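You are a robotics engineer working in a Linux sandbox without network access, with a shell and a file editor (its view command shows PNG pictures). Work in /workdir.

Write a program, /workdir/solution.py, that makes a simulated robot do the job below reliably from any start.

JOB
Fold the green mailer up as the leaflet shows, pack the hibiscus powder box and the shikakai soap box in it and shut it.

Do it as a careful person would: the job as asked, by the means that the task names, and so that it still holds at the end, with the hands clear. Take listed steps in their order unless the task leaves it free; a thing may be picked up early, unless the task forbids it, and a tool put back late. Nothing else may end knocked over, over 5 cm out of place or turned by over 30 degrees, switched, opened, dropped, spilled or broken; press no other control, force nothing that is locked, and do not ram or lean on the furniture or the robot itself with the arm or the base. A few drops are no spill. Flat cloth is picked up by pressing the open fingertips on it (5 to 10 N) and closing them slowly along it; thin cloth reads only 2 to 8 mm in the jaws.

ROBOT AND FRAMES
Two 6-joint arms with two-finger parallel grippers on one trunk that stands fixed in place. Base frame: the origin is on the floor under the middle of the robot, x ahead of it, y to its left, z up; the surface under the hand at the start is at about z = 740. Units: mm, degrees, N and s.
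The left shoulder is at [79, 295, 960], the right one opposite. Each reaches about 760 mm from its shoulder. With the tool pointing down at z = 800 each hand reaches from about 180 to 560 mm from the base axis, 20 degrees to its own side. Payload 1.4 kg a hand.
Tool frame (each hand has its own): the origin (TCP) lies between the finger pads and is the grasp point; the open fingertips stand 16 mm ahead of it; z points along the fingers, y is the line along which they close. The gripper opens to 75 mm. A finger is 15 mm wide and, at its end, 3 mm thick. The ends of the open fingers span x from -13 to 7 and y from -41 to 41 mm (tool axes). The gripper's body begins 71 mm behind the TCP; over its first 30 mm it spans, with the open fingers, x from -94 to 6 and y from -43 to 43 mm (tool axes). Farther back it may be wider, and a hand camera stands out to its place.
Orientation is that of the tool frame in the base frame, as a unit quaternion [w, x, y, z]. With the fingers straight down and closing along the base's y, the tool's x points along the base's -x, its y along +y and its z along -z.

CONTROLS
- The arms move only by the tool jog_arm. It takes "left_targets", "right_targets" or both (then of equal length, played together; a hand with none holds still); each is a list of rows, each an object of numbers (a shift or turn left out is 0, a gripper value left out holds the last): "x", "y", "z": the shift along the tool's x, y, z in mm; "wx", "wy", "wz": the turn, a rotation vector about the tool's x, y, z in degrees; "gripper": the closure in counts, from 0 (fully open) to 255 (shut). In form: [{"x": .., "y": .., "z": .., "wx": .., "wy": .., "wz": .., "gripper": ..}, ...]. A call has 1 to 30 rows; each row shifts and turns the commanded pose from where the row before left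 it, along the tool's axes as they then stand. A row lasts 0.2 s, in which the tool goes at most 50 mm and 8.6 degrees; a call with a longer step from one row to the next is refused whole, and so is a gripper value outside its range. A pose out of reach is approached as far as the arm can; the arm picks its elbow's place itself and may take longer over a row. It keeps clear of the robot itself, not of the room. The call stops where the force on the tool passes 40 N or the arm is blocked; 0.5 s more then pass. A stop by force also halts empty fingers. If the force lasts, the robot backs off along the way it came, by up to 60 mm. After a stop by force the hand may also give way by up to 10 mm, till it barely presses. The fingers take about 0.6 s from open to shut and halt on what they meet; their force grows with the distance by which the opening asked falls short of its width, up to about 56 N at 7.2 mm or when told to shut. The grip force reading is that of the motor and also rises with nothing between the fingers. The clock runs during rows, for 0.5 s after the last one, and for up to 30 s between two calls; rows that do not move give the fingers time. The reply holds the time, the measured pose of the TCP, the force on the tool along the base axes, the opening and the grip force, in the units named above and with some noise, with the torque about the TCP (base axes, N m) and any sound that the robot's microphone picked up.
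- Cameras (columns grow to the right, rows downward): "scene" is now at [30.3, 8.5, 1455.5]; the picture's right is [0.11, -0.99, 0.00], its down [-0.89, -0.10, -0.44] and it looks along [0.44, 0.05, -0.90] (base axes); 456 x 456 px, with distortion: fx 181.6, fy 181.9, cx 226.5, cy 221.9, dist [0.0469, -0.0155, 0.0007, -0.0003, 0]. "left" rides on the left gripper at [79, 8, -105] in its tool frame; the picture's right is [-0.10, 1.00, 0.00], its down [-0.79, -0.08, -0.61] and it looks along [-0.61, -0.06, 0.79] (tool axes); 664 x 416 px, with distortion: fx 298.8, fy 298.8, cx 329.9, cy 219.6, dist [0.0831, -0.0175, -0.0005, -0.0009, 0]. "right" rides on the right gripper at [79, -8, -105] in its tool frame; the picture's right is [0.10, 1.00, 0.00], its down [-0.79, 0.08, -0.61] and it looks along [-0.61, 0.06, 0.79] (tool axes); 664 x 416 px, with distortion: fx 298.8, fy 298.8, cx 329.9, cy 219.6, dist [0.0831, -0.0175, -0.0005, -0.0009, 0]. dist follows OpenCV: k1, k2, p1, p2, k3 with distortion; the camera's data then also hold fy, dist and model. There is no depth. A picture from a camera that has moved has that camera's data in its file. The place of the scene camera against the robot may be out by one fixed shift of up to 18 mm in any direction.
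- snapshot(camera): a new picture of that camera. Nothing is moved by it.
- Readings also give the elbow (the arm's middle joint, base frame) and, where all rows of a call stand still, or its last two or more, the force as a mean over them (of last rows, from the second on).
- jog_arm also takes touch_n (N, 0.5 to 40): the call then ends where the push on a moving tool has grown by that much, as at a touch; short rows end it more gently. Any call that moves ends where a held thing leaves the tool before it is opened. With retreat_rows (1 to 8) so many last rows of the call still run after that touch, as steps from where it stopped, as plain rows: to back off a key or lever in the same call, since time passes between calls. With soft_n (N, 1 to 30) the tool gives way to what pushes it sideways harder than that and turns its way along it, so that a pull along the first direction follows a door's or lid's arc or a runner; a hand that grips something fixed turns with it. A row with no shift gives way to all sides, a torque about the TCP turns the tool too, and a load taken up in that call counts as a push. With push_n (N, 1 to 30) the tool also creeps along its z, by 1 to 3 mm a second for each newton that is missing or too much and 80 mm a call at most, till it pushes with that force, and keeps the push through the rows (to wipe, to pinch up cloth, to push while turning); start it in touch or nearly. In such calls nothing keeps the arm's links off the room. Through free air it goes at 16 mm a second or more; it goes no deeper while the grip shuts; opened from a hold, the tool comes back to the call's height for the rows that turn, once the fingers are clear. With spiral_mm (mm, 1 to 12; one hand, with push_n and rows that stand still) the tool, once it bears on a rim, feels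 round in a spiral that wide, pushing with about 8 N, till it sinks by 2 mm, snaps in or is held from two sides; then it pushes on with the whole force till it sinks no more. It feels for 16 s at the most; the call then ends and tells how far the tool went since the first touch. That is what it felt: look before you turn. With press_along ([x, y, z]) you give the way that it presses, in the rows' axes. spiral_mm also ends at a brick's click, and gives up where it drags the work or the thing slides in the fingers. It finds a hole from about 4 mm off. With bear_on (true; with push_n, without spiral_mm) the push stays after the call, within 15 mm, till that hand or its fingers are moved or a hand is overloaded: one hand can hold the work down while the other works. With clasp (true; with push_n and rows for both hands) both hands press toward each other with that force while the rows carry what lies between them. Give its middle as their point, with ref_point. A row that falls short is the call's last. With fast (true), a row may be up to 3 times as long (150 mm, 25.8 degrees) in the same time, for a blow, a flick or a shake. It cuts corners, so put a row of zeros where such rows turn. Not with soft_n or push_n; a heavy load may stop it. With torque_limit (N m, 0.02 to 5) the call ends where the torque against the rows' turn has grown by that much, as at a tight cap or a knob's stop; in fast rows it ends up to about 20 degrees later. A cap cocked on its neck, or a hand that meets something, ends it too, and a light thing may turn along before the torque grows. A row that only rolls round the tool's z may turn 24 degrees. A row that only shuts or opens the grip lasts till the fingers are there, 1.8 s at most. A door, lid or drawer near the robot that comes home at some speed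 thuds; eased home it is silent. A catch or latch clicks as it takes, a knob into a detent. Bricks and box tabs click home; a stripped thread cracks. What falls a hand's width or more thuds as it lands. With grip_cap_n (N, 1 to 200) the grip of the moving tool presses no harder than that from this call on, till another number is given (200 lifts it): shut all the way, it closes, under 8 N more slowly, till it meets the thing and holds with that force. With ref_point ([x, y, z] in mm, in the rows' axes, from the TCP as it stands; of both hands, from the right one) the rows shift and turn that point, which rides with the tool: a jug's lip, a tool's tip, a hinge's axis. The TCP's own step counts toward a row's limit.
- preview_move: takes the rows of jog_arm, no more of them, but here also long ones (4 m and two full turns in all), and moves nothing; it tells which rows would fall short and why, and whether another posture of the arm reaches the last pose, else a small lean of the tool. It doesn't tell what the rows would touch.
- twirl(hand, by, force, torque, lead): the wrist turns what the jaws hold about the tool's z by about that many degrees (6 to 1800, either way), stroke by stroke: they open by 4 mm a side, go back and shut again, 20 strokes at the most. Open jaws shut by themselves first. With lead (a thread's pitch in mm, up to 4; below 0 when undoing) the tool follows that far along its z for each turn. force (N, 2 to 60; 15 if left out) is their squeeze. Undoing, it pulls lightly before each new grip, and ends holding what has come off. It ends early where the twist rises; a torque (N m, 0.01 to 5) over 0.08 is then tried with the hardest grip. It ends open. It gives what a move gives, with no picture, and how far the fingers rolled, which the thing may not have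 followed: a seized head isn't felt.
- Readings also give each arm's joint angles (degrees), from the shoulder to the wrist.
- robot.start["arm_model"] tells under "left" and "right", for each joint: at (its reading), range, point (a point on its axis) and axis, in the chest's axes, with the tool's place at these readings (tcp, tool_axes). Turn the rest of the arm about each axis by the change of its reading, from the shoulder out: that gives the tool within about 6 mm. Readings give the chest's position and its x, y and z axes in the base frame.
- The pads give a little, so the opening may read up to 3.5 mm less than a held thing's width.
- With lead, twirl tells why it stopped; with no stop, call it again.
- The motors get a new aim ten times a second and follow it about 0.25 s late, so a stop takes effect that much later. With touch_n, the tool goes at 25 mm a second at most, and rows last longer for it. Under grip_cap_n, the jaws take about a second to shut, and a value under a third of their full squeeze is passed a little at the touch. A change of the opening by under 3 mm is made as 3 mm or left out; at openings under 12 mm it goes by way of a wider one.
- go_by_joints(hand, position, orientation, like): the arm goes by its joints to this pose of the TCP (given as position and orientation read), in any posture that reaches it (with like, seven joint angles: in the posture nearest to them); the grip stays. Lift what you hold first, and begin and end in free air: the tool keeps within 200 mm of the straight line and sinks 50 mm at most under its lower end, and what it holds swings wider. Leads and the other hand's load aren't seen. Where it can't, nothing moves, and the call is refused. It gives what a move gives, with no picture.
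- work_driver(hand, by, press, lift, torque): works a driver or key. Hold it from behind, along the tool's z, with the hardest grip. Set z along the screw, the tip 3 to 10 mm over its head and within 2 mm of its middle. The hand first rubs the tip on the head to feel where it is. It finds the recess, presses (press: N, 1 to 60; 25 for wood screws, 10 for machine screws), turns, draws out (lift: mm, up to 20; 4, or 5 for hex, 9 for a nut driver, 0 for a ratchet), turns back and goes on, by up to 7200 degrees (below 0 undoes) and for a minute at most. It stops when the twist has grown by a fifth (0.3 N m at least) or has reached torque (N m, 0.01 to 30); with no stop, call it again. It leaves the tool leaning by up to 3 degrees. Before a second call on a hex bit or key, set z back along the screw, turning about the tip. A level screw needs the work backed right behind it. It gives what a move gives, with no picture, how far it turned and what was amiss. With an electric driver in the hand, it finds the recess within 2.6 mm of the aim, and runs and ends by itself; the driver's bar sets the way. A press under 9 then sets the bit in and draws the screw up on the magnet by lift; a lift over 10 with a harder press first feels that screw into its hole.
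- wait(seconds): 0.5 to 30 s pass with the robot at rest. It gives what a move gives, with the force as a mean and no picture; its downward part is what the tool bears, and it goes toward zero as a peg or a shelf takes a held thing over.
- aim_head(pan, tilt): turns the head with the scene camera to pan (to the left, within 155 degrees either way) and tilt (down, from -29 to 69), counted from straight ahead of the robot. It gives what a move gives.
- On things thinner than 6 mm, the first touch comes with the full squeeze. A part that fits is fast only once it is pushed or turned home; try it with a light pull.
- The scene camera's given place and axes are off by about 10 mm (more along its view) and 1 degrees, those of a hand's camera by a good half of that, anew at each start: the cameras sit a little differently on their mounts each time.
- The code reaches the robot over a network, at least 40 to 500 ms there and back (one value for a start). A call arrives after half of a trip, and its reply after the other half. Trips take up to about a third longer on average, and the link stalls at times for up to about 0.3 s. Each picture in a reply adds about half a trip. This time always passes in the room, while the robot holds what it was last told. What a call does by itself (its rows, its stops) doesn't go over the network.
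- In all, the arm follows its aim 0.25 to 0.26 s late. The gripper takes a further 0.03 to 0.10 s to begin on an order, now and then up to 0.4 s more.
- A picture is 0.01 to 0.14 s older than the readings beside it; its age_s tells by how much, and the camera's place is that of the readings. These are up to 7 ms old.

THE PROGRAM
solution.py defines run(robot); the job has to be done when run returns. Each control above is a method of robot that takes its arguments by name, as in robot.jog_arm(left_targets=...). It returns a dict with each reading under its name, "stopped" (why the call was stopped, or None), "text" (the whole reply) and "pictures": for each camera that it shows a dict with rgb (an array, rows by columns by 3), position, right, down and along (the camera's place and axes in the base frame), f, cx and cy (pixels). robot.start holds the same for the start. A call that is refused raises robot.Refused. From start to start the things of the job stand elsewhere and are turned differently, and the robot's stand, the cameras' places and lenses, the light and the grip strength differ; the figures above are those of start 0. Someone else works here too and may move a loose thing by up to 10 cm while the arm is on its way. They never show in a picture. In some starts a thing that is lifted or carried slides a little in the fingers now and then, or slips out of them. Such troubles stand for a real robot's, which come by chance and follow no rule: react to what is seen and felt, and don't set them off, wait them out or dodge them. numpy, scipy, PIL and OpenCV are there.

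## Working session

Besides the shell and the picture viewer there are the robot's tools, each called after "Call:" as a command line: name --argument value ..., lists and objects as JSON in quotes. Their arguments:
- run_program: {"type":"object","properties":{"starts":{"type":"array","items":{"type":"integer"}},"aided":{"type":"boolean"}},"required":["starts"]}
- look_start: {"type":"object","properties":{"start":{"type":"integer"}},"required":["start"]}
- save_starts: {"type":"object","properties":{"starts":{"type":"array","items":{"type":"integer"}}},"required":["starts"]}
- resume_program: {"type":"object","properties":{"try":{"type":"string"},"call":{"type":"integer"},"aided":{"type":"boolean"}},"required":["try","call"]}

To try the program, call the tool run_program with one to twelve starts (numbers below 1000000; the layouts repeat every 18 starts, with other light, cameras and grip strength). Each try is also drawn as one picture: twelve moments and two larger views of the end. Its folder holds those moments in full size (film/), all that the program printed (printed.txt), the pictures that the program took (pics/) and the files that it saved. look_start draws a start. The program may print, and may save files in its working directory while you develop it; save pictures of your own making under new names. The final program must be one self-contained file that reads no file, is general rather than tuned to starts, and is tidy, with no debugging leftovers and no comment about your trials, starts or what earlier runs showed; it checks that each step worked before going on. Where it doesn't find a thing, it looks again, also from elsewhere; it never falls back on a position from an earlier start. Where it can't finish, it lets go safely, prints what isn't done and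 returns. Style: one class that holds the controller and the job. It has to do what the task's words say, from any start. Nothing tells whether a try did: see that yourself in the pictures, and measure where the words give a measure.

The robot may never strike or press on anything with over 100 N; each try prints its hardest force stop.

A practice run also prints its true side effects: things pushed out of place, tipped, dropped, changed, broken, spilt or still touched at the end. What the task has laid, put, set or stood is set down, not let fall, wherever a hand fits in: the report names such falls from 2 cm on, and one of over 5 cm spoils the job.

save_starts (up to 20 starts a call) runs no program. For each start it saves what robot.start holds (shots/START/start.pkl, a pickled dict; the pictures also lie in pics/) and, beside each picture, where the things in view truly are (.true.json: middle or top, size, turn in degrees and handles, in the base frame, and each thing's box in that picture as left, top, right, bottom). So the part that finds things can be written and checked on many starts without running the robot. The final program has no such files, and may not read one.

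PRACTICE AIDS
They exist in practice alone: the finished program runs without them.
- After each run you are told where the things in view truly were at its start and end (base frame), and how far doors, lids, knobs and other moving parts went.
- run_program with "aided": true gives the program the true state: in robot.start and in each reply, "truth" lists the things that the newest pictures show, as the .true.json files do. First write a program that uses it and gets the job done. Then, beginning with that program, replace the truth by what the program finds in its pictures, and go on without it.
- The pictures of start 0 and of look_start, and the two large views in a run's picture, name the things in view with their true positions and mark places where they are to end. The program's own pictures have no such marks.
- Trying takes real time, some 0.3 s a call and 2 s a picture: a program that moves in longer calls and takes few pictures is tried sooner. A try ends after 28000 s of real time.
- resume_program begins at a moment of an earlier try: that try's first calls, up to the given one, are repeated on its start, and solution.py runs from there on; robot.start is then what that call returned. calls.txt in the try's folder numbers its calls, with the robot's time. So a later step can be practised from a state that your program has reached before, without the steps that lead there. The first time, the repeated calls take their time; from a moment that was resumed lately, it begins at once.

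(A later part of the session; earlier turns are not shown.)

```bash
cd /workdir/dev; cat prim.py; cat e40.py; cat build.sh dr.sh
```

```text
def best(s,h,cands):
    """cands: list of lists of way points; returns the one with the best joint margin"""
    return max(cands,key=lambda ws:min(s.margin(h,w[0]+w[1]@(TIP-w[2]['pt']),w[1]) for w in ws))
def pry(s,h,N,at,out,L,angs,xt,cap=10,f=16,lean=0,gap=3,t=2.5,d=6,dwell=5):
    op=min(75,L+gap+d); D=tool(-Z,x=xt)@Ry(-lean); sg=np.sign(D[:,1]@out); ax=np.cross(out,Z); at=np.array([*at,0.]); cx=5*np.sign(lean); po=np.array([cx,sg*op/2,16])
    def O(d,z,t,F=(0,0,0),op=None): return W(at+out*(L+d)+Z*z,rot(ax,-t)@D,F,po,op)
    def st():
        M,c=s.M(); p,R=s.C.true(h,s.q(h)); o=s.last[h+'_opening']; P=[M.T@(p+R@[cx,k*sg*o/2,16]-c)-at for k in (1,-1)]
        return f"[{' '.join('%.0f'%s.ang[n] for n in N)} g{s.last[h+'_gripper_force']:.0f} o{P[0]@out:.1f},{P[0][2]:.1f} i{P[1]@out:.1f},{P[1][2]:.1f}]"
    s.fly(h,*O(gap,50,t+1,op=op)); s.move(h,O(gap,7,t+1)); s.settle(h)
    s.move(h,O(gap,-5,t+1),W(at+out*(L+gap-op/2)+Z*1.3,rot(ax,-t)@D,-f*Z,(cx,0,16)),step=6); o=[st()]
    s.play({h:[(*s.cmd[h],G(op-(30 if s.LIMIT>0 else 0)))]*5},grip_cap_n=cap); o.append(st())
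    w=s.last[h+'_opening']; hp=np.array([cx,-sg*w/2,16]); ok=True; piv=at+out*(L+gap/2-w)+Z*THICK
    for a in angs:
        s.move(h,W(piv,rot(ax,a-t)@D,-f*Z,hp,**{N[0]:a}),turn=2); o.append(st())
        if s.last[h+'_gripper_force']<2.5: ok=False; break
    if ok and dwell: s.call('wait',seconds=dwell); o.append(st())
    s.guess(**{N[0]:max(0,.55*a-7)}); Ra=rot(ax,a-t); s.grip(h,0,grip_cap_n=200); s.move(h,W(piv+Ra@(Z*8+out*3),Ra@D,(0,0,0),hp),W(piv+Ra@(Z*25+out*8)+Z*20,Ra@D,(0,0,0),hp)); s.sync()
    print(N,*o,'rest',[s.ang[n] for n in N]); return ok
def slide(s,h,d,at=(0,0)):
    R=max((tool(-Z,y=X*k) for k in (1,-1)),key=lambda R:s.margin(h,[*at,0],R))
    s.fly(h,*W([*at,40],R,op=30)); s.move(h,W([*at,12],R)); s.settle(h); s.move(h,W([*at,-5],R),W([*at,2],R,[0,0,-5]),step=8)
    s.move(h,W([at[0]+d[0],at[1]+d[1],2],R,[*(4*unit(d)),-5]),step=10); p=s.tip(h); s.move(h,W(p+Z*5,R),W(p+Z*40,R)); s.snap('scene'); s.sync(); print('slid',s.blank)
def fold_pinch(s,h,N,at,out,L,a0,a1,xt,r=None,f=3):
    """pinch a raised panel by its faces and turn it about its hinge"""
    r=L-18 if r is None else r; ax=np.cross(out,Z); at=np.array([*at,1.35]); D=tool(-Z,x=xt)
    def P(r,a,b,op=None,f=0): return W(at+rot(ax,a)@out*r,rot(ax,b-90)@D,-f*Z,(0,0,16),op)
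    def st(): return f"[{' '.join('%.0f'%s.ang[n] for n in N)} op{s.last[h+'_opening']:.1f}]"
    w=P(L+10,a0-2,28,20); s.fly(h,w[0]+Z*60,*w[1:]); s.move(h,w); s.settle(h); o=[st()]
    s.move(h,P(r,a0+2,28),step=10); o.append(st())
    s.move(h,P(r,28,28,0),P(r,28,28,0),step=10,grip_cap_n=200); o.append(st())
    s.move(h,*[W(at,rot(ax,a-90)@D,-f*Z,(0,0,16+r)) for a in np.linspace(28,a1,int((a1-28)/8)+2)[1:]]); o.append(st()); print(N,*o)
def carry(s,h,to):
    g=s.goal[h]; b0=s.blank.copy(); rows=[]; n=int(max(abs(to[2]-b0[2])/4,np.linalg.norm(to[:2]-b0[:2])/15))+1
    for k in range(n+1):
        s.blank=b0+(to-b0)*k/n; r=s.rows(h,[W(g[0]+Z*6,g[1],pt=g[2]['pt'])],1e3,1e3,None); rows+=r
    s.play({h:rows}); s.move(h,W(g[0],g[1],pt=g[2]['pt']))
GRABS=np.array([(194,0),(-194,0),(105,186),(-105,186),(0,257),(116,-88),(-116,-88),(116,88),(-116,88),(0,30)],float); COM=np.array([0,65.])
def turn2(yaw,p):
    c,n=cs(yaw); return np.stack([c*p[...,0]-n*p[...,1],n*p[...,0]+c*p[...,1]],-1)
def dragged(b,p,d):
    yaw=b[...,2]; r=p-COM
    for _ in range(5):
        w=turn2(yaw,r); yaw=yaw+np.degrees(.74*.93*(w[...,0]*d[...,1]-w[...,1]*d[...,0])/5/(17000+(r*r).sum(-1)))
    return np.concatenate([b[...,:2]+turn2(b[...,2],p)+.9*d-turn2(yaw,p),yaw[...,None]],-1)
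def plan_drag(b,goal,grabs=GRABS):
    A=np.arange(16)*22.5; D=np.concatenate([np.stack(cs(A),1)*L for L in (20,45,80,130,200)]); P=np.repeat(grabs,len(D),0); D=np.tile(D,(len(grabs),1))
    def step(b):
        a=b[...,:2]+turn2(b[...,2],P); e=a+D; b2=dragged(b,P,D)
        ok=lambda y:(np.linalg.norm(a-[60,y],axis=-1)<480)&(np.linalg.norm(e-[60,y],axis=-1)<480)
        bad=~(ok(-300)|ok(300))|(a[...,0]<300)|(e[...,0]<300)|(b2[...,0]<300)
        return b2,np.hypot(np.linalg.norm(b2[...,:2]-goal[:2],axis=-1),((b2[...,2]-goal[2]+180)%360-180)*3.5)+bad*1e4,ok(-300),a
    b1,c1,right,a=step(np.array(b)[None]); k=np.nonzero(c1<1e4)[0]; c2=step(b1[k][:,None])[1].min(1)
    i=k[np.argmin(np.minimum(c1[k],c2+8)+.25*c1[k])]
    return 'right' if right[i] else 'left',P[i],D[i],b1[i]
def place(s,goal,grabs=GRABS,tol=18):
    goal=np.array(goal,float)
    for _ in range(10):
        e=s.blank-goal; e[2]=((e[2]+180)%360-180)*3.5
        if np.linalg.norm(e)<tol: break
        h,p,d,b1=plan_drag(s.blank,goal,grabs); M,c=s.M(); R=M.T@DOWN; d=M.T@[*d,0]; p=np.array([*p,0])
        s.fly(h,*W(p+Z*60,R,op=0)); s.move(h,W(p+Z*8,R),W(p-Z*4,R),W(p+Z,R,-6*Z),step=12); s.move(h,W(p+d+Z,R,unit(d)*3.5-6*Z),step=14)
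        q=s.tip(h); s.move(h,W(q+Z*5,R),W(q+Z*60,R)); s.home(h); s.snap('scene'); s.sync(); print(h,p,d,'want',b1,'got',s.blank)
def aim(t,az,side=1):
    c,n=cs(az); ct,st=cs(t); return tool([st*c,st*n,-ct],x=side*np.array([-n,c,0]))
def A(s,*N): return ' '.join(f'{n}={s.ang[n]:.0f}' for n in N)
def hold(s,h,p,R,f=14,pt=TIP,back=None):
    p=np.array([*p,THICK]); back=Z*70 if back is None else back
    s.fly(h,*W(p+back,R,pt=pt,op=0)); s.move(h,W(p+Z*12,R,pt=pt)); s.settle(h); s.move(h,W(p-Z*8,R,pt=pt),W(p,R,-f*Z,pt),step=8)
def leave(s,h,d=(0,0,90)):
    g=s.goal[h]; pt=g[2]['pt']; s.move(h,W(g[0]+unit(d)*6,g[1],pt=pt),W(g[0]+d,g[1],pt=pt)); s.home(h)
def arc(y0,sg,x,r,a,v=0):
    """point behind a wall hinged at y0 that lies flat toward sg*y"""
    c,n=cs(a); return np.array([x,y0+sg*(r*c+v*n),1.35+r*n-v*c])
def on_panel(name,ang,pt,az,side,tilt=0,lift=0,F=(0,0,0),op=None,depth=8,show=0):
    """fingers on the two faces of a panel; pt: pivot on the flat blank; az: direction in the blank from which the hand comes"""
    Rp,tp=frames(ang)[name]; c,n=cs(az); u=np.array([c,n,0]); R=Rp@rot(np.cross(u,Z),tilt)@tool(-u,x=side*np.array([n,-c,0]))
    return W(Rp@[*pt,lift]+tp,R,F,(0,0,16-depth),op,show,**ang)
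def take(s,h,name,ang,edge,az,side,N,deep=24,t=27,cap=12,op=22):
    """edge: point on the free edge; the panel is raised to t degrees on the lower finger, then pinched"""
    c,n=cs(az); u=np.array([c,n]); e=np.array(edge,float); a0=ang[name]
    def P(d,a,lift,op=None): return on_panel(name,{**ang,name:a},e-u*d,az,side,t-a,lift,op=op,depth=0)
    def st(): return f"[{A(s,*N)} op{s.last[h+'_opening']:.1f} {s.tip(h)-s.goal[h][0]}]"
    w=P(-10,a0,op/2-5,op); s.fly(h,w[0]+Z*50,*w[1:]); s.move(h,w); s.settle(h); o=[st()]
    s.move(h,P(9,a0,op/2-4),step=6); o.append(st())
    s.move(h,P(11,t,op/2-2),P(deep,t,op/2-3),step=8); o.append(st())
    s.move(h,P(deep,t,0,0),P(deep,t,0),P(deep,t,0),P(deep,t,0),step=10,grip_cap_n=cap); o.append(st()); print('take',*o); return e-u*(deep-8)
def lift(s,h,N,at,out,L,angs,xt,t=25,lean=0,op=50,f=1,deep=20):
    """f: the hinge's strength against that of the front wall"""
    ax=np.cross(out,Z); D=rot(ax,-t)@tool(-Z,x=xt)@Ry(-lean); sg=np.sign(D[:,1]@out); at=np.array([*at,1.35]); po=np.array([5*np.sign(lean),sg*op/2,16]); a0=s.ang[N[0]]; k0=L*np.sin(np.radians(a0))
    def P(d,z,F=(0,0,0),op=None): return W(at+out*(L+d)+Z*(z-1.35),D,F,po,op)
    def O(a,d=0,z=0,show=0):
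        Ra=rot(ax,a); e=at+Ra@(out*L-Z*1.35); k=np.interp(a+t,[55,85],[k0,deep]); u=rot(ax,max(a,90-t))@out
        F=Ra@(Z*f*min(.15*(a-a0),.06*a+1)-out*np.interp(a+t,[45,65],[2,0]))
        return W(e-u*k+out*d+Z*z,D,F,po,None,show,**{N[0]:a})
    def st(): return f"[{' '.join('%.0f'%s.ang[n] for n in N)} {s.tip(h)-s.goal[h][0]}]"
    s.fly(h,*P(6,50,op=op)); s.move(h,P(6,8)); s.settle(h); s.move(h,P(6,-3),P(6,0,-1*Z),step=6); o=[st()]
    s.move(h,P(-2,1,-2*out),step=4); o.append(st())
    for aa in angs:
        s.move(h,*[O(a,show=a==aa[-1]) for a in aa],step=6); o.append(st())
    print(N,*o)
    return O
def leaning(t,az,roll):
    """fingers pointing t degrees from down toward az; roll: direction of -x_tool counted from az"""
    c,n=cs(az); return rot([n,-c,0],t)@Rz(az+roll)@DOWN
def pinch_fold(s,h,n,at,out,L,a1,xt,a0,deep=25,op=30,lean=0,f=10,dwell=0,k=1):
    """one hand: slide a finger under the raised panel, pinch it and turn it about its hinge"""
    ax=np.cross(out,Z); at=np.array([*at,1.35]); D=tool(-Z,x=xt)@Ry(-lean); sg=np.sign(D[:,1]@out); t=max(25,a0); po=np.array([0,sg*op/2,16])
    R=lambda a:rot(ax,a-90)@D
    if a0<20:
        d=min(deep,(L*np.sin(np.radians(a0))-2.7)/np.sin(np.radians(t))); e=at+out*L*np.cos(np.radians(a0))+Z*1.35
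        s.fly(h,*W(e+out*8+Z*50,R(t),pt=po,op=op)); s.move(h,W(e+out*8+Z*6,R(t),pt=po)); s.settle(h)
        s.move(h,W(e+out*8,R(t),-1.5*Z,po),W(e-out*(d+4),R(t),-Z-out,po),step=6)
        p=s.tip(h); at=at+out*((p-e)@out+d*np.cos(np.radians(t)))
        s.move(h,W(at+rot(ax,t)@(out*(L-d)-Z*1.35),R(t),pt=po,**{n:t}),step=6)
    else:
        d=deep; P=lambda r,op=None:W(at+rot(ax,t)@(out*r+Z*(op0/2-8)),R(t),op=op); op0=op
        w=P(L+10,op); s.fly(h,w[0]+Z*40,*w[1:]); s.move(h,w); s.settle(h); s.move(h,P(L-d),step=10)
    Q=lambda a,op=None,f=0,r=0,v=0:W(at+rot(ax,a)@(out*r+Z*v),R(a),-f*Z,np.array([0,0,16])+D.T@-Z*(L-d),op,T=ax*k*(f>0)*min(14*(a-a0),6*a+100),**{n:a})
    s.move(h,Q(t,0),Q(t),Q(t),Q(t),step=5,grip_cap_n=200)
    for aa in np.array_split(np.linspace(t,a1,int((a1-t)/8)+2)[1:],3): s.move(h,*[Q(a,f=f) for a in aa],turn=4)
    if dwell: s.call('wait',seconds=dwell)
    b=max(t,a1*.55-3); s.move(h,*[Q(a,f=f*(a-b)/(a1-b)) for a in np.linspace(a1,b,5)[1:]]); s.move(h,Q(b,op),Q(b),Q(b),Q(b,r=d+15),step=10); s.guess(**{n:b}); s.snap(h); s.sync(); print(n,'rest',s.ang[n],s.blank)
def side_ang(k,o,t,i): n='RL'[k<0]; return {'outer'+n:o,'top'+n:t,'inner'+n:i}
def side_pt(k,o,t,i,r,y=0,v=0):
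    """point on the inner wall, r from its hinge, v off its middle plane toward its inner face"""
    R,p=frames(side_ang(k,o,t,i))['inner'+'RL'[k<0]]; return R@[k*(163.1+r),y,v]+p
def side_R(k,a,lean,flip=1):
    """fingers pointing inward along a wall that stands at a degrees; leaning toward the lid"""
    return rot(-k*Y,a-90)@Rx(lean)@tool(-Z,x=flip*Y)
def raise_side(s,h,k,a0,path,lean,flip,y=0,op=30,deep=22,dwell=5):
    n='RL'[k<0]; L=62.2; out=k*X; ax=-k*Y; t=25; R=side_R(k,t,lean,flip); po=np.array([0,np.sign(R[2,1])*-op/2,16]); po[0]=6*np.sign(-R[2,0]) if lean else 0
    d=min(deep,(L*np.sin(np.radians(a0))-2.7)/np.sin(np.radians(t))); e=np.array([k*(163.1+L*np.cos(np.radians(a0))),y,1.35])
    s.fly(h,*W(e+out*8+Z*50,R,pt=po,op=op)); s.move(h,W(e+out*8+Z*6,R,pt=po)); s.settle(h)
    s.move(h,W(e+out*8,R,-1.5*Z,po),W(e-out*(d+2),R,-Z-out,po),step=6)
    def Q(o,t,i,op=None,f=0,r=0,show=0):
        return W(side_pt(k,o,t,i,L-d+r,y),side_R(k,o+t+i,lean,flip),f*rot(ax,o+t+i)@Z,po*[1,0,1],op,show,**side_ang(k,o,t,i))
    s.move(h,W(side_pt(k,0,0,t,L-d,y,-1.35),R,pt=po,**side_ang(k,0,0,t)),step=6)
    s.move(h,Q(0,3,22,0),Q(0,3,22),Q(0,3,22),Q(0,3,22),step=5,grip_cap_n=200)
    for a in path: s.move(h,Q(*a,f=1.5,show=a==path[-1]),turn=4,step=12)
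    if dwell: s.call('wait',seconds=dwell)
    a=np.array(path[-1]); b=np.maximum(.55*a-5,0); s.move(h,*[Q(*(b+(a-b)*u),f=u) for u in (.75,.5,.25,0)],step=15)
    s.move(h,Q(*b,op),Q(*b),Q(*b),Q(*b,r=d+15),step=10); s.snap(h); s.guess(**side_ang(k,*b)); print('raised',A(s,'outer'+n,'top'+n,'inner'+n),s.true_blank)
def roll_way(k,a3,a,op,lean,flip,r=36,y=0,F=None,show=0,gap=0):
    R=side_R(k,a,lean,flip); po=np.array([6*np.sign(-R[2,0]),np.sign(R[:,1]@(-k*X))*(op/2+1),16]); p=side_pt(k,*a3,r,y,-1.35-gap)
    return W(p,R,(0,0,0) if F is None else (k*F[0],0,F[1]),po,op,show,**side_ang(k,*a3))
def roll_side(s,h,k,lean,flip,y=0,r=36):
    n='RL'[k<0]; N=('outer'+n,'top'+n,'inner'+n); a0=[s.ang[n] for n in N]
    Q=lambda *a,**kw:roll_way(k,*a[:3],lean,flip,y=y,r=r,**kw)
    def st(t): print(t,A(s,*N),'e',s.tip(h)-s.goal[h][0],'op',s.last[h+'_opening'],s.last[h+'_gripper_force'],s.true_blank)
    w=Q(a0,28,20,gap=22); s.fly(h,w[0]+Z*40+k*X*25,*w[1:]); s.move(h,w); s.settle(h); s.move(h,Q(a0,28,20),step=8)
    s.move(h,Q(((a0[0]+90)/2,a0[1]+5,a0[2]+8),45,40,F=(-1,0)),Q((90,a0[1]+10,a0[2]+12),60,60,F=(-2,-1),show=1),step=10,turn=5); st('up')
    s.move(h,Q((90,40,30),75,75,F=(-2,-3)),Q((90,60,30),88,75,F=(-1,-4),show=1),step=10,turn=5); st('level')
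    def D(t,i,f): return Q((90,t,i),90,96.5-abs(side_pt(k,90,t,i,r,0,-2.35)[0]),F=f,show=i==45)
    s.move(h,D(75,30,(-1,-4)),D(90,30,(-1,-4)),D(90,45,(-1,-4)),step=6); st('half')
    s.move(h,D(90,60,(-1,-3)),D(90,70,(-1,-3)),step=4); st('low')
    R=side_R(k,90,lean,flip); P=lambda op,f,z=28:W([k*89.9,y,z],R,-f*Z,[6*np.sign(-R[2,0]),0,16],op,T=-k*Y*150)
    s.move(h,P(18,4),P(18,4),P(18,4)); st('18'); s.move(h,P(13,4),P(13,4),P(13,4)); st('13'); s.move(h,P(0,4),P(0,4),P(0,4)); st('shut')
    s.move(h,P(0,15),P(0,15),P(0,15)); st('press'); s.move(h,P(30,0),P(30,0),P(30,0)); st('open'); s.move(h,P(30,0,110))
def front_way(a,D,r,x0=0,op=None,f=0,v=0,T=0,show=0):
    ax=-X; at=np.array([x0,-56.5,1.35]); p=at+rot(ax,a)@(-Y*r+Z*v); F=-f*Z
    return W(p,rot(ax,a-90)@D,F,TIP,op,show,T=ax*T+np.cross(at-p,F),front=a)
def fold_front(s,h,a0,xt,lean,a1=146,x0=0,op=30,dwell=30):
    L=63; ax=-X; out=-Y; at=np.array([x0,-56.5,1.35]); D=tool(-Z,x=xt)@Ry(-lean); sg=np.sign(D[:,1]@out); t=25; po=np.array([6*np.sign(lean),sg*op/2,16]); R=rot(ax,t-90)@D
    d=min(24,(L*np.sin(np.radians(a0))-2.7)/np.sin(np.radians(t))); e=at+out*L*np.cos(np.radians(a0))
    s.fly(h,*W(e+out*8+Z*50,R,pt=po,op=op)); s.move(h,W(e+out*8+Z*6,R,pt=po)); s.settle(h)
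    s.move(h,W(e+out*8,R,-1.5*Z,po),W(e-out*(d+2),R,-Z-out,po),step=6)
    s.move(h,W(at+rot(ax,t)@(out*(L-d)-Z*1.35),R,pt=po,front=t),step=6); r=L-d+6*abs(np.sin(np.radians(lean)))
    Q=lambda a,*b,**k:front_way(a,D,r,x0,*b,**k)
    s.move(h,Q(t,0),Q(t),Q(t),Q(t),step=5,grip_cap_n=200)
    for aa in ((32,40,50,60),(70,80,90,100)): s.move(h,*[Q(a,f=6,T=250) for a in aa],turn=4)
    for aa in ((110,120,128),(136,a1)): s.move(h,*[Q(a,f=8,T=270,show=a==a1) for a in aa],turn=4)
    s.call('wait',seconds=dwell); print('front held',A(s,'front','fearR','fearL'),s.true_blank)
    s.move(h,*[Q(a,f=6*u,T=250*u) for a,u in zip(np.linspace(a1,86,5)[1:],(.75,.5,.25,0))]); return Q
def carry(s,h,to,lift=0):
    g=s.goal[h]; b0=s.blank.copy(); to=np.array(to,float); rows=[]; n=int(max(abs(to[2]-b0[2])/3,np.linalg.norm(to[:2]-b0[:2])/12))+1; c0=s.cmd[h]
    for k in range(n+1):
        s.blank=b0+(to-b0)*k/n; rows+=s.rows(h,[W(g[0]+Z*lift,g[1],pt=g[2]['pt'])],45,8,None); s.cmd[h]=rows[-1][:2]
    s.cmd[h]=c0; s.play({h:rows}); s.move(h,W(g[0],g[1],pt=g[2]['pt']))
def pinch_front(s,h,to,a,x0=22,leans=(0,15,-15,30,-30)):
    b0=s.blank.copy(); to=np.array(to,float)
    def mg(D):
        w=front_way(a,D,40,x0); m=[]
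        for u in (0,.5,1): s.blank=b0+(to-b0)*u; m.append(s.margin(h,w[0],w[1]))
        s.blank=b0; return min(m)
    D=max((tool(-Z,x=k*X)@Ry(-l) for k in (1,-1) for l in leans),key=lambda D:min(mg(D),15)+3*-D[2,2]); Q=lambda r,*b,**k:front_way(a,D,r,x0,*b,**k)
    s.fly(h,*Q(110,34)); s.move(h,Q(72)); s.settle(h); s.move(h,Q(40),step=10); s.move(h,Q(40,0),Q(40),Q(40),grip_cap_n=200); return Q
def drag2(s,h,to,f=8,at=(0,20),op=70):
    to=np.array(to,float); b0=s.blank.copy()
    def mg(R):
        m=[]
        for u in (0,.5,1): s.blank=b0+(to-b0)*u; m.append(s.margin(h,[*at,0],R))
        s.blank=b0; return min(m)
    R=max((Rz(a)@DOWN for a in range(0,360,15)),key=mg)
    s.fly(h,*W([*at,40],R,op=op)); s.move(h,W([*at,12],R)); s.settle(h); s.move(h,W([*at,-4],R),W([*at,1],R,-f*Z),step=8)
    n=int(max(abs(to[2]-b0[2])/3,np.linalg.norm(to[:2]-b0[:2])/10))+1; rows=[]; c0=s.cmd[h]
    for k in range(1,n+1):
        s.blank=b0+(to-b0)*k/n; d=s.M()[0].T@[*(to-b0)[:2],0]/n; w=np.radians(to[2]-b0[2])/n; v=np.hypot(np.linalg.norm(d),90*w)+1e-9
        rows+=s.rows(h,[W([*at,1],R,-f*Z+.45*f*d/v,T=Z*.45*f*8100*w/v)],45,8,None); s.cmd[h]=rows[-1][:2]
    s.cmd[h]=c0; s.play({h:rows}); s.move(h,W([*at,3],R),W([*at,60],R)); s.snap('scene'); s.sync(); print('drag',to,'got',s.blank)
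def ear_way(k,wall,wa,a,R,r=42,z=20,off=7,f=0,fz=0,op=0,up=0,show=0):
    n=('fear' if wall=='front' else 'bear')+'RL'[k<0]; Rp,tp=frames({wall:wa,n:a})[n]; sg=-1 if wall=='front' else 1
    return W(Rp@[k*(89.9+r),sg*(56.5+z),-off]+tp+up*np.array([k*.5,0,1.2]),R,f*Rp@Z-fz*Z,TIP,op,show,**{n:a})
def push_ear(s,h,k,wall,dwell=20,a1=150):
    n=('fear' if wall=='front' else 'bear')+'RL'[k<0]; wa=s.ang[wall]; d=1.*(wall=='back')
    def Q(a,wa=89-3*d,**kw):
        u=np.clip((a-50)/65,0,1)
        if d: return ear_way(k,wall,wa-6*u,a,side_R(k,33+30*u,23+21*u,-1),r=42,z=22+5*u,**kw)
        return ear_way(k,wall,wa,a,side_R(k,33,18-8*u,-1),r=37,z=40,**kw)
    s.fly(h,*Q(0,wa,off=22,up=45)); s.move(h,Q(0,wa,off=22)); s.settle(h)
    s.move(h,Q(0),*[Q(a,f=1.5) for a in (15,30)],step=8); s.move(h,*[Q(a,f=1.5,fz=d*a/120) for a in (45,60,75,90)],step=8,turn=4)
    s.move(h,*[Q(a,f=1.5,fz=d,off=5,show=a==a1) for a in (105,120,135,a1)],step=6,turn=4); o=A(s,n,wall); e=s.tip(h)-s.goal[h][0]
    s.call('wait',seconds=dwell); o+=' | '+A(s,n,wall)
    s.move(h,Q(130,f=1,fz=d),Q(110,f=.6,fz=d),Q(90,f=.3),Q(78),Q(75,off=16),Q(75,off=16,up=50),step=12); s.snap(h); print(o,e,'rest',A(s,n,wall),s.true_blank)
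def hold_front(s,h,k,f=15,t=35,x=-42,a=89,to=None):
    R=Rx(90-a)@leaning(t,90-90*k,0); P=lambda z,op=None,f=0,a=a:W([k*x,-56.5-z*np.cos(np.radians(a)),z],R,-f*Z,TIP,op)
    a0=s.ang['front']; s.fly(h,*P(110,30,a=a0)); s.move(h,P(75,a=a0)); s.settle(h); s.move(h,P(36,a=a0),step=10)
    s.move(h,P(36,0),P(36),P(36),P(36),grip_cap_n=200); z=s.tip(h)[2]
    if to is not None: s.move(h,P(z)); carry(s,h,to,1)
    s.move(h,P(z,f=f/2),P(z,f=f),step=5); s.guess(front=a); s.snap('scene'); s.sync(); return P
def free_front(s,h,P):
    s.move(h,P(36),P(36,30),P(36),P(36),P(115),step=20); s.home(h)
def nudge_back(s,h,k,a1=99):
    R=side_R(k,30,10,-1); a0=s.ang['back']
    def Q(a,off=8,x=105,z=0): Rp,tp=frames({'back':a})['back']; return W(Rp@[k*x,186,-off]+tp+Z*z,R,op=0,back=a)
    s.fly(h,*Q(a0,30,190,20)); s.move(h,Q(a0,30)); s.move(h,Q(a0),Q(88),Q(a1),step=6); o=A(s,'back','lid'); s.move(h,Q(90),Q(83),Q(78),step=4); s.move(h,Q(78,20),Q(78,20,190,20)); s.guess(back=83); s.snap('scene'); print('nudge',o,A(s,'back','lid'))
def let_go(s,h):
    g=s.goal[h]; P=lambda op=None,z=0:W(g[0]+Z*z,g[1],pt=g[2]['pt'],op=op); s.move(h,P(),P(30),P(),P(),P(None,80),step=20); s.home(h)
def roll2(s,h,k,lean=28,r=16,y=0):
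    n='RL'[k<0]; N=('outer'+n,'top'+n,'inner'+n,'back','bear'+n,'fear'+n); a0=[s.ang[n] for n in N[:3]]; o='left' if h=='right' else 'right'
    Q=lambda *a,**kw:roll_way(k,*a[:3],lean,-1,y=y,r=r,**kw)
    def st(t): print(t,A(s,*N),'e',s.tip(h)-s.goal[h][0],'F',s.M()[0].T@s.last[h+'_wrist_force'],'op',s.last[h+'_opening'],s.last[h+'_gripper_force'])
    w=Q(a0,28,20,gap=22); s.fly(h,w[0]+Z*40+k*X*25,*w[1:]); s.move(h,w); s.settle(h); s.move(h,Q(a0,28,20),step=8); s.snap(o)
    s.move(h,Q(((a0[0]+90)/2,a0[1]+3,a0[2]+3),45,40,F=(-1,0)),Q((90,a0[1]+5,a0[2]+5),60,60,F=(-2,-1),show=1),step=10,turn=5); st('up')
    for t,i,a,F in ((30,18,70,(-5,-4)),(55,22,80,(-3,-7)),(75,25,88,(-1,-9)),(88,30,90,(1,-9))):
        s.move(h,Q((90,t,i),a,60,F=F),step=5,turn=4)
    st('top')
    def D(i,f,t=90): return Q((90,t,i),90,max(0,94.7-abs(side_pt(k,90,t,i,r,0,-1.35)[0])),F=f)
    s.move(h,*[D(30,(1,-9))]*3,grip_cap_n=200); st('straddle')
    for i in (50,70): s.move(h,*[D(i,(0,-9))]*3); st(i)
    R=side_R(k,90,lean,-1); P=lambda op,f,z=64-r:W([k*90.6,y,z],R,-f*Z,[6*np.sign(-R[2,0]),0,16],op)
    s.move(h,*[P(0,10)]*4,grip_cap_n=18); st('shut'); s.snap(o)
    s.move(h,*[P(0,20)]*3); st('press'); s.move(h,*[P(0,20)]*3,grip_cap_n=200); st('hard')
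    s.move(h,*[P(30,0)]*3); st('open'); s.move(h,P(30,0,120)); s.snap(o)
def lock_side(s,h,k,lean=28,y=3):
    n='RL'[k<0]; N=('outer'+n,'top'+n,'inner'+n,'back'); a0=[42,0,10]; o='left' if h=='right' else 'right'; s.clicks=0
    Q=lambda *a,r=40,**kw:roll_way(k,*a[:3],lean,-1,y=y,r=r,**kw)
    def st(t): print(t,A(s,*N),'e',s.tip(h)-s.goal[h][0],'op',s.last[h+'_opening'],s.last[h+'_gripper_force'])
    w=Q(a0,28,20,gap=22); s.fly(h,w[0]+Z*40+k*X*25,*w[1:]); s.move(h,w); s.settle(h); s.move(h,Q(a0,28,20),step=8); s.snap(o)
    s.move(h,Q(((a0[0]+90)/2,a0[1]+5,a0[2]+8),45,40,F=(-1,0)),Q((90,a0[1]+10,a0[2]+12),60,60,F=(-2,-1)),step=10,turn=5)
    s.move(h,Q((90,35,35),75,75,F=(-2,-3)),Q((90,55,45),88,75,F=(-1,-4)),step=10,turn=5)
    def D(t,i,f): return Q((90,t,i),90,max(0,95.5-abs(side_pt(k,90,t,i,44,0,-1.35)[0])),F=f,r=44)
    for t,i in ((65,55),(72,65),(78,75)): s.move(h,*[D(t,i,(0,-3))]*3,step=5)
    st('down'); R=side_R(k,90,lean,-1); P=lambda op,f,z=24:W([k*90.6,y,z],R,-f*Z,[6*np.sign(-R[2,0]),0,16],op)
    for i in range(3):
        s.move(h,*[P(0,0)]*8,grip_cap_n=200); st('shut'); s.move(h,*[P(0,0)]*6,grip_cap_n=14); z=s.tip(h)[2]
        for f in (12,20,24,27,30):
            s.move(h,*[P(0,f,z)]*2,step=3)
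            if s.tip(h)[2]<10: break
        st(f); s.move(h,*[P(0,0,s.tip(h)[2])]*2,step=3)
        if s.clicks>=2 and i>0: break
        s.move(h,*[P(14,0,s.tip(h)[2])]*3); s.move(h,P(14,0))
    s.move(h,*[P(26,0,s.tip(h)[2])]*3,grip_cap_n=200); s.move(h,P(26,0,120)); s.snap(o); st('end'); s.guess(**side_ang(k,90,85,95))
def side(s,k):
    h,o=('right','left')[::k]; n='RL'[k<0]; N=('inner'+n,'top'+n,'outer'+n)
    P=hold_front(s,o,k,18,t=42)
    pry(s,h,N,(163.1*k,0),X*k,62.2,(15,25,33),-Y,lean=26,dwell=3,d=0); s.guess(**{N[0]:10}); assert s.ang[N[0]]+s.ang[N[1]]>4
    raise_side(s,h,k,s.ang[N[0]]+s.ang[N[1]],((12,5,20),(30,5,20),(50,5,20),(70,5,20),(82,4,18)),30,-1,y=-5)
    assert s.ang[N[2]]>20
    lock_side(s,h,k); s.home(h); free_front(s,o,P); s.snap('scene'); s.sync()
def run(robot):
    s=Ctl(robot,('065_start13','ears'))
    side(s,1); s.save('sideR'); side(s,-1); s.save('tray')
cd /workdir; cat dev/lib0.py dev/kin.py dev/model.py dev/vis0.py dev/calib.py dev/ctl.py dev/prim.py dev/$1.py > solution.py
cd /workdir/dev; python3 dry.py "$@" | cut -c1-170 | sed 's/ || front:-.(f.1_1)$//' | grep -v 'm[0-9]* front:-.(f.1_1)$' | awk 'NF>5 || /---|Error/' | uniq | head -${N:-40}
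```

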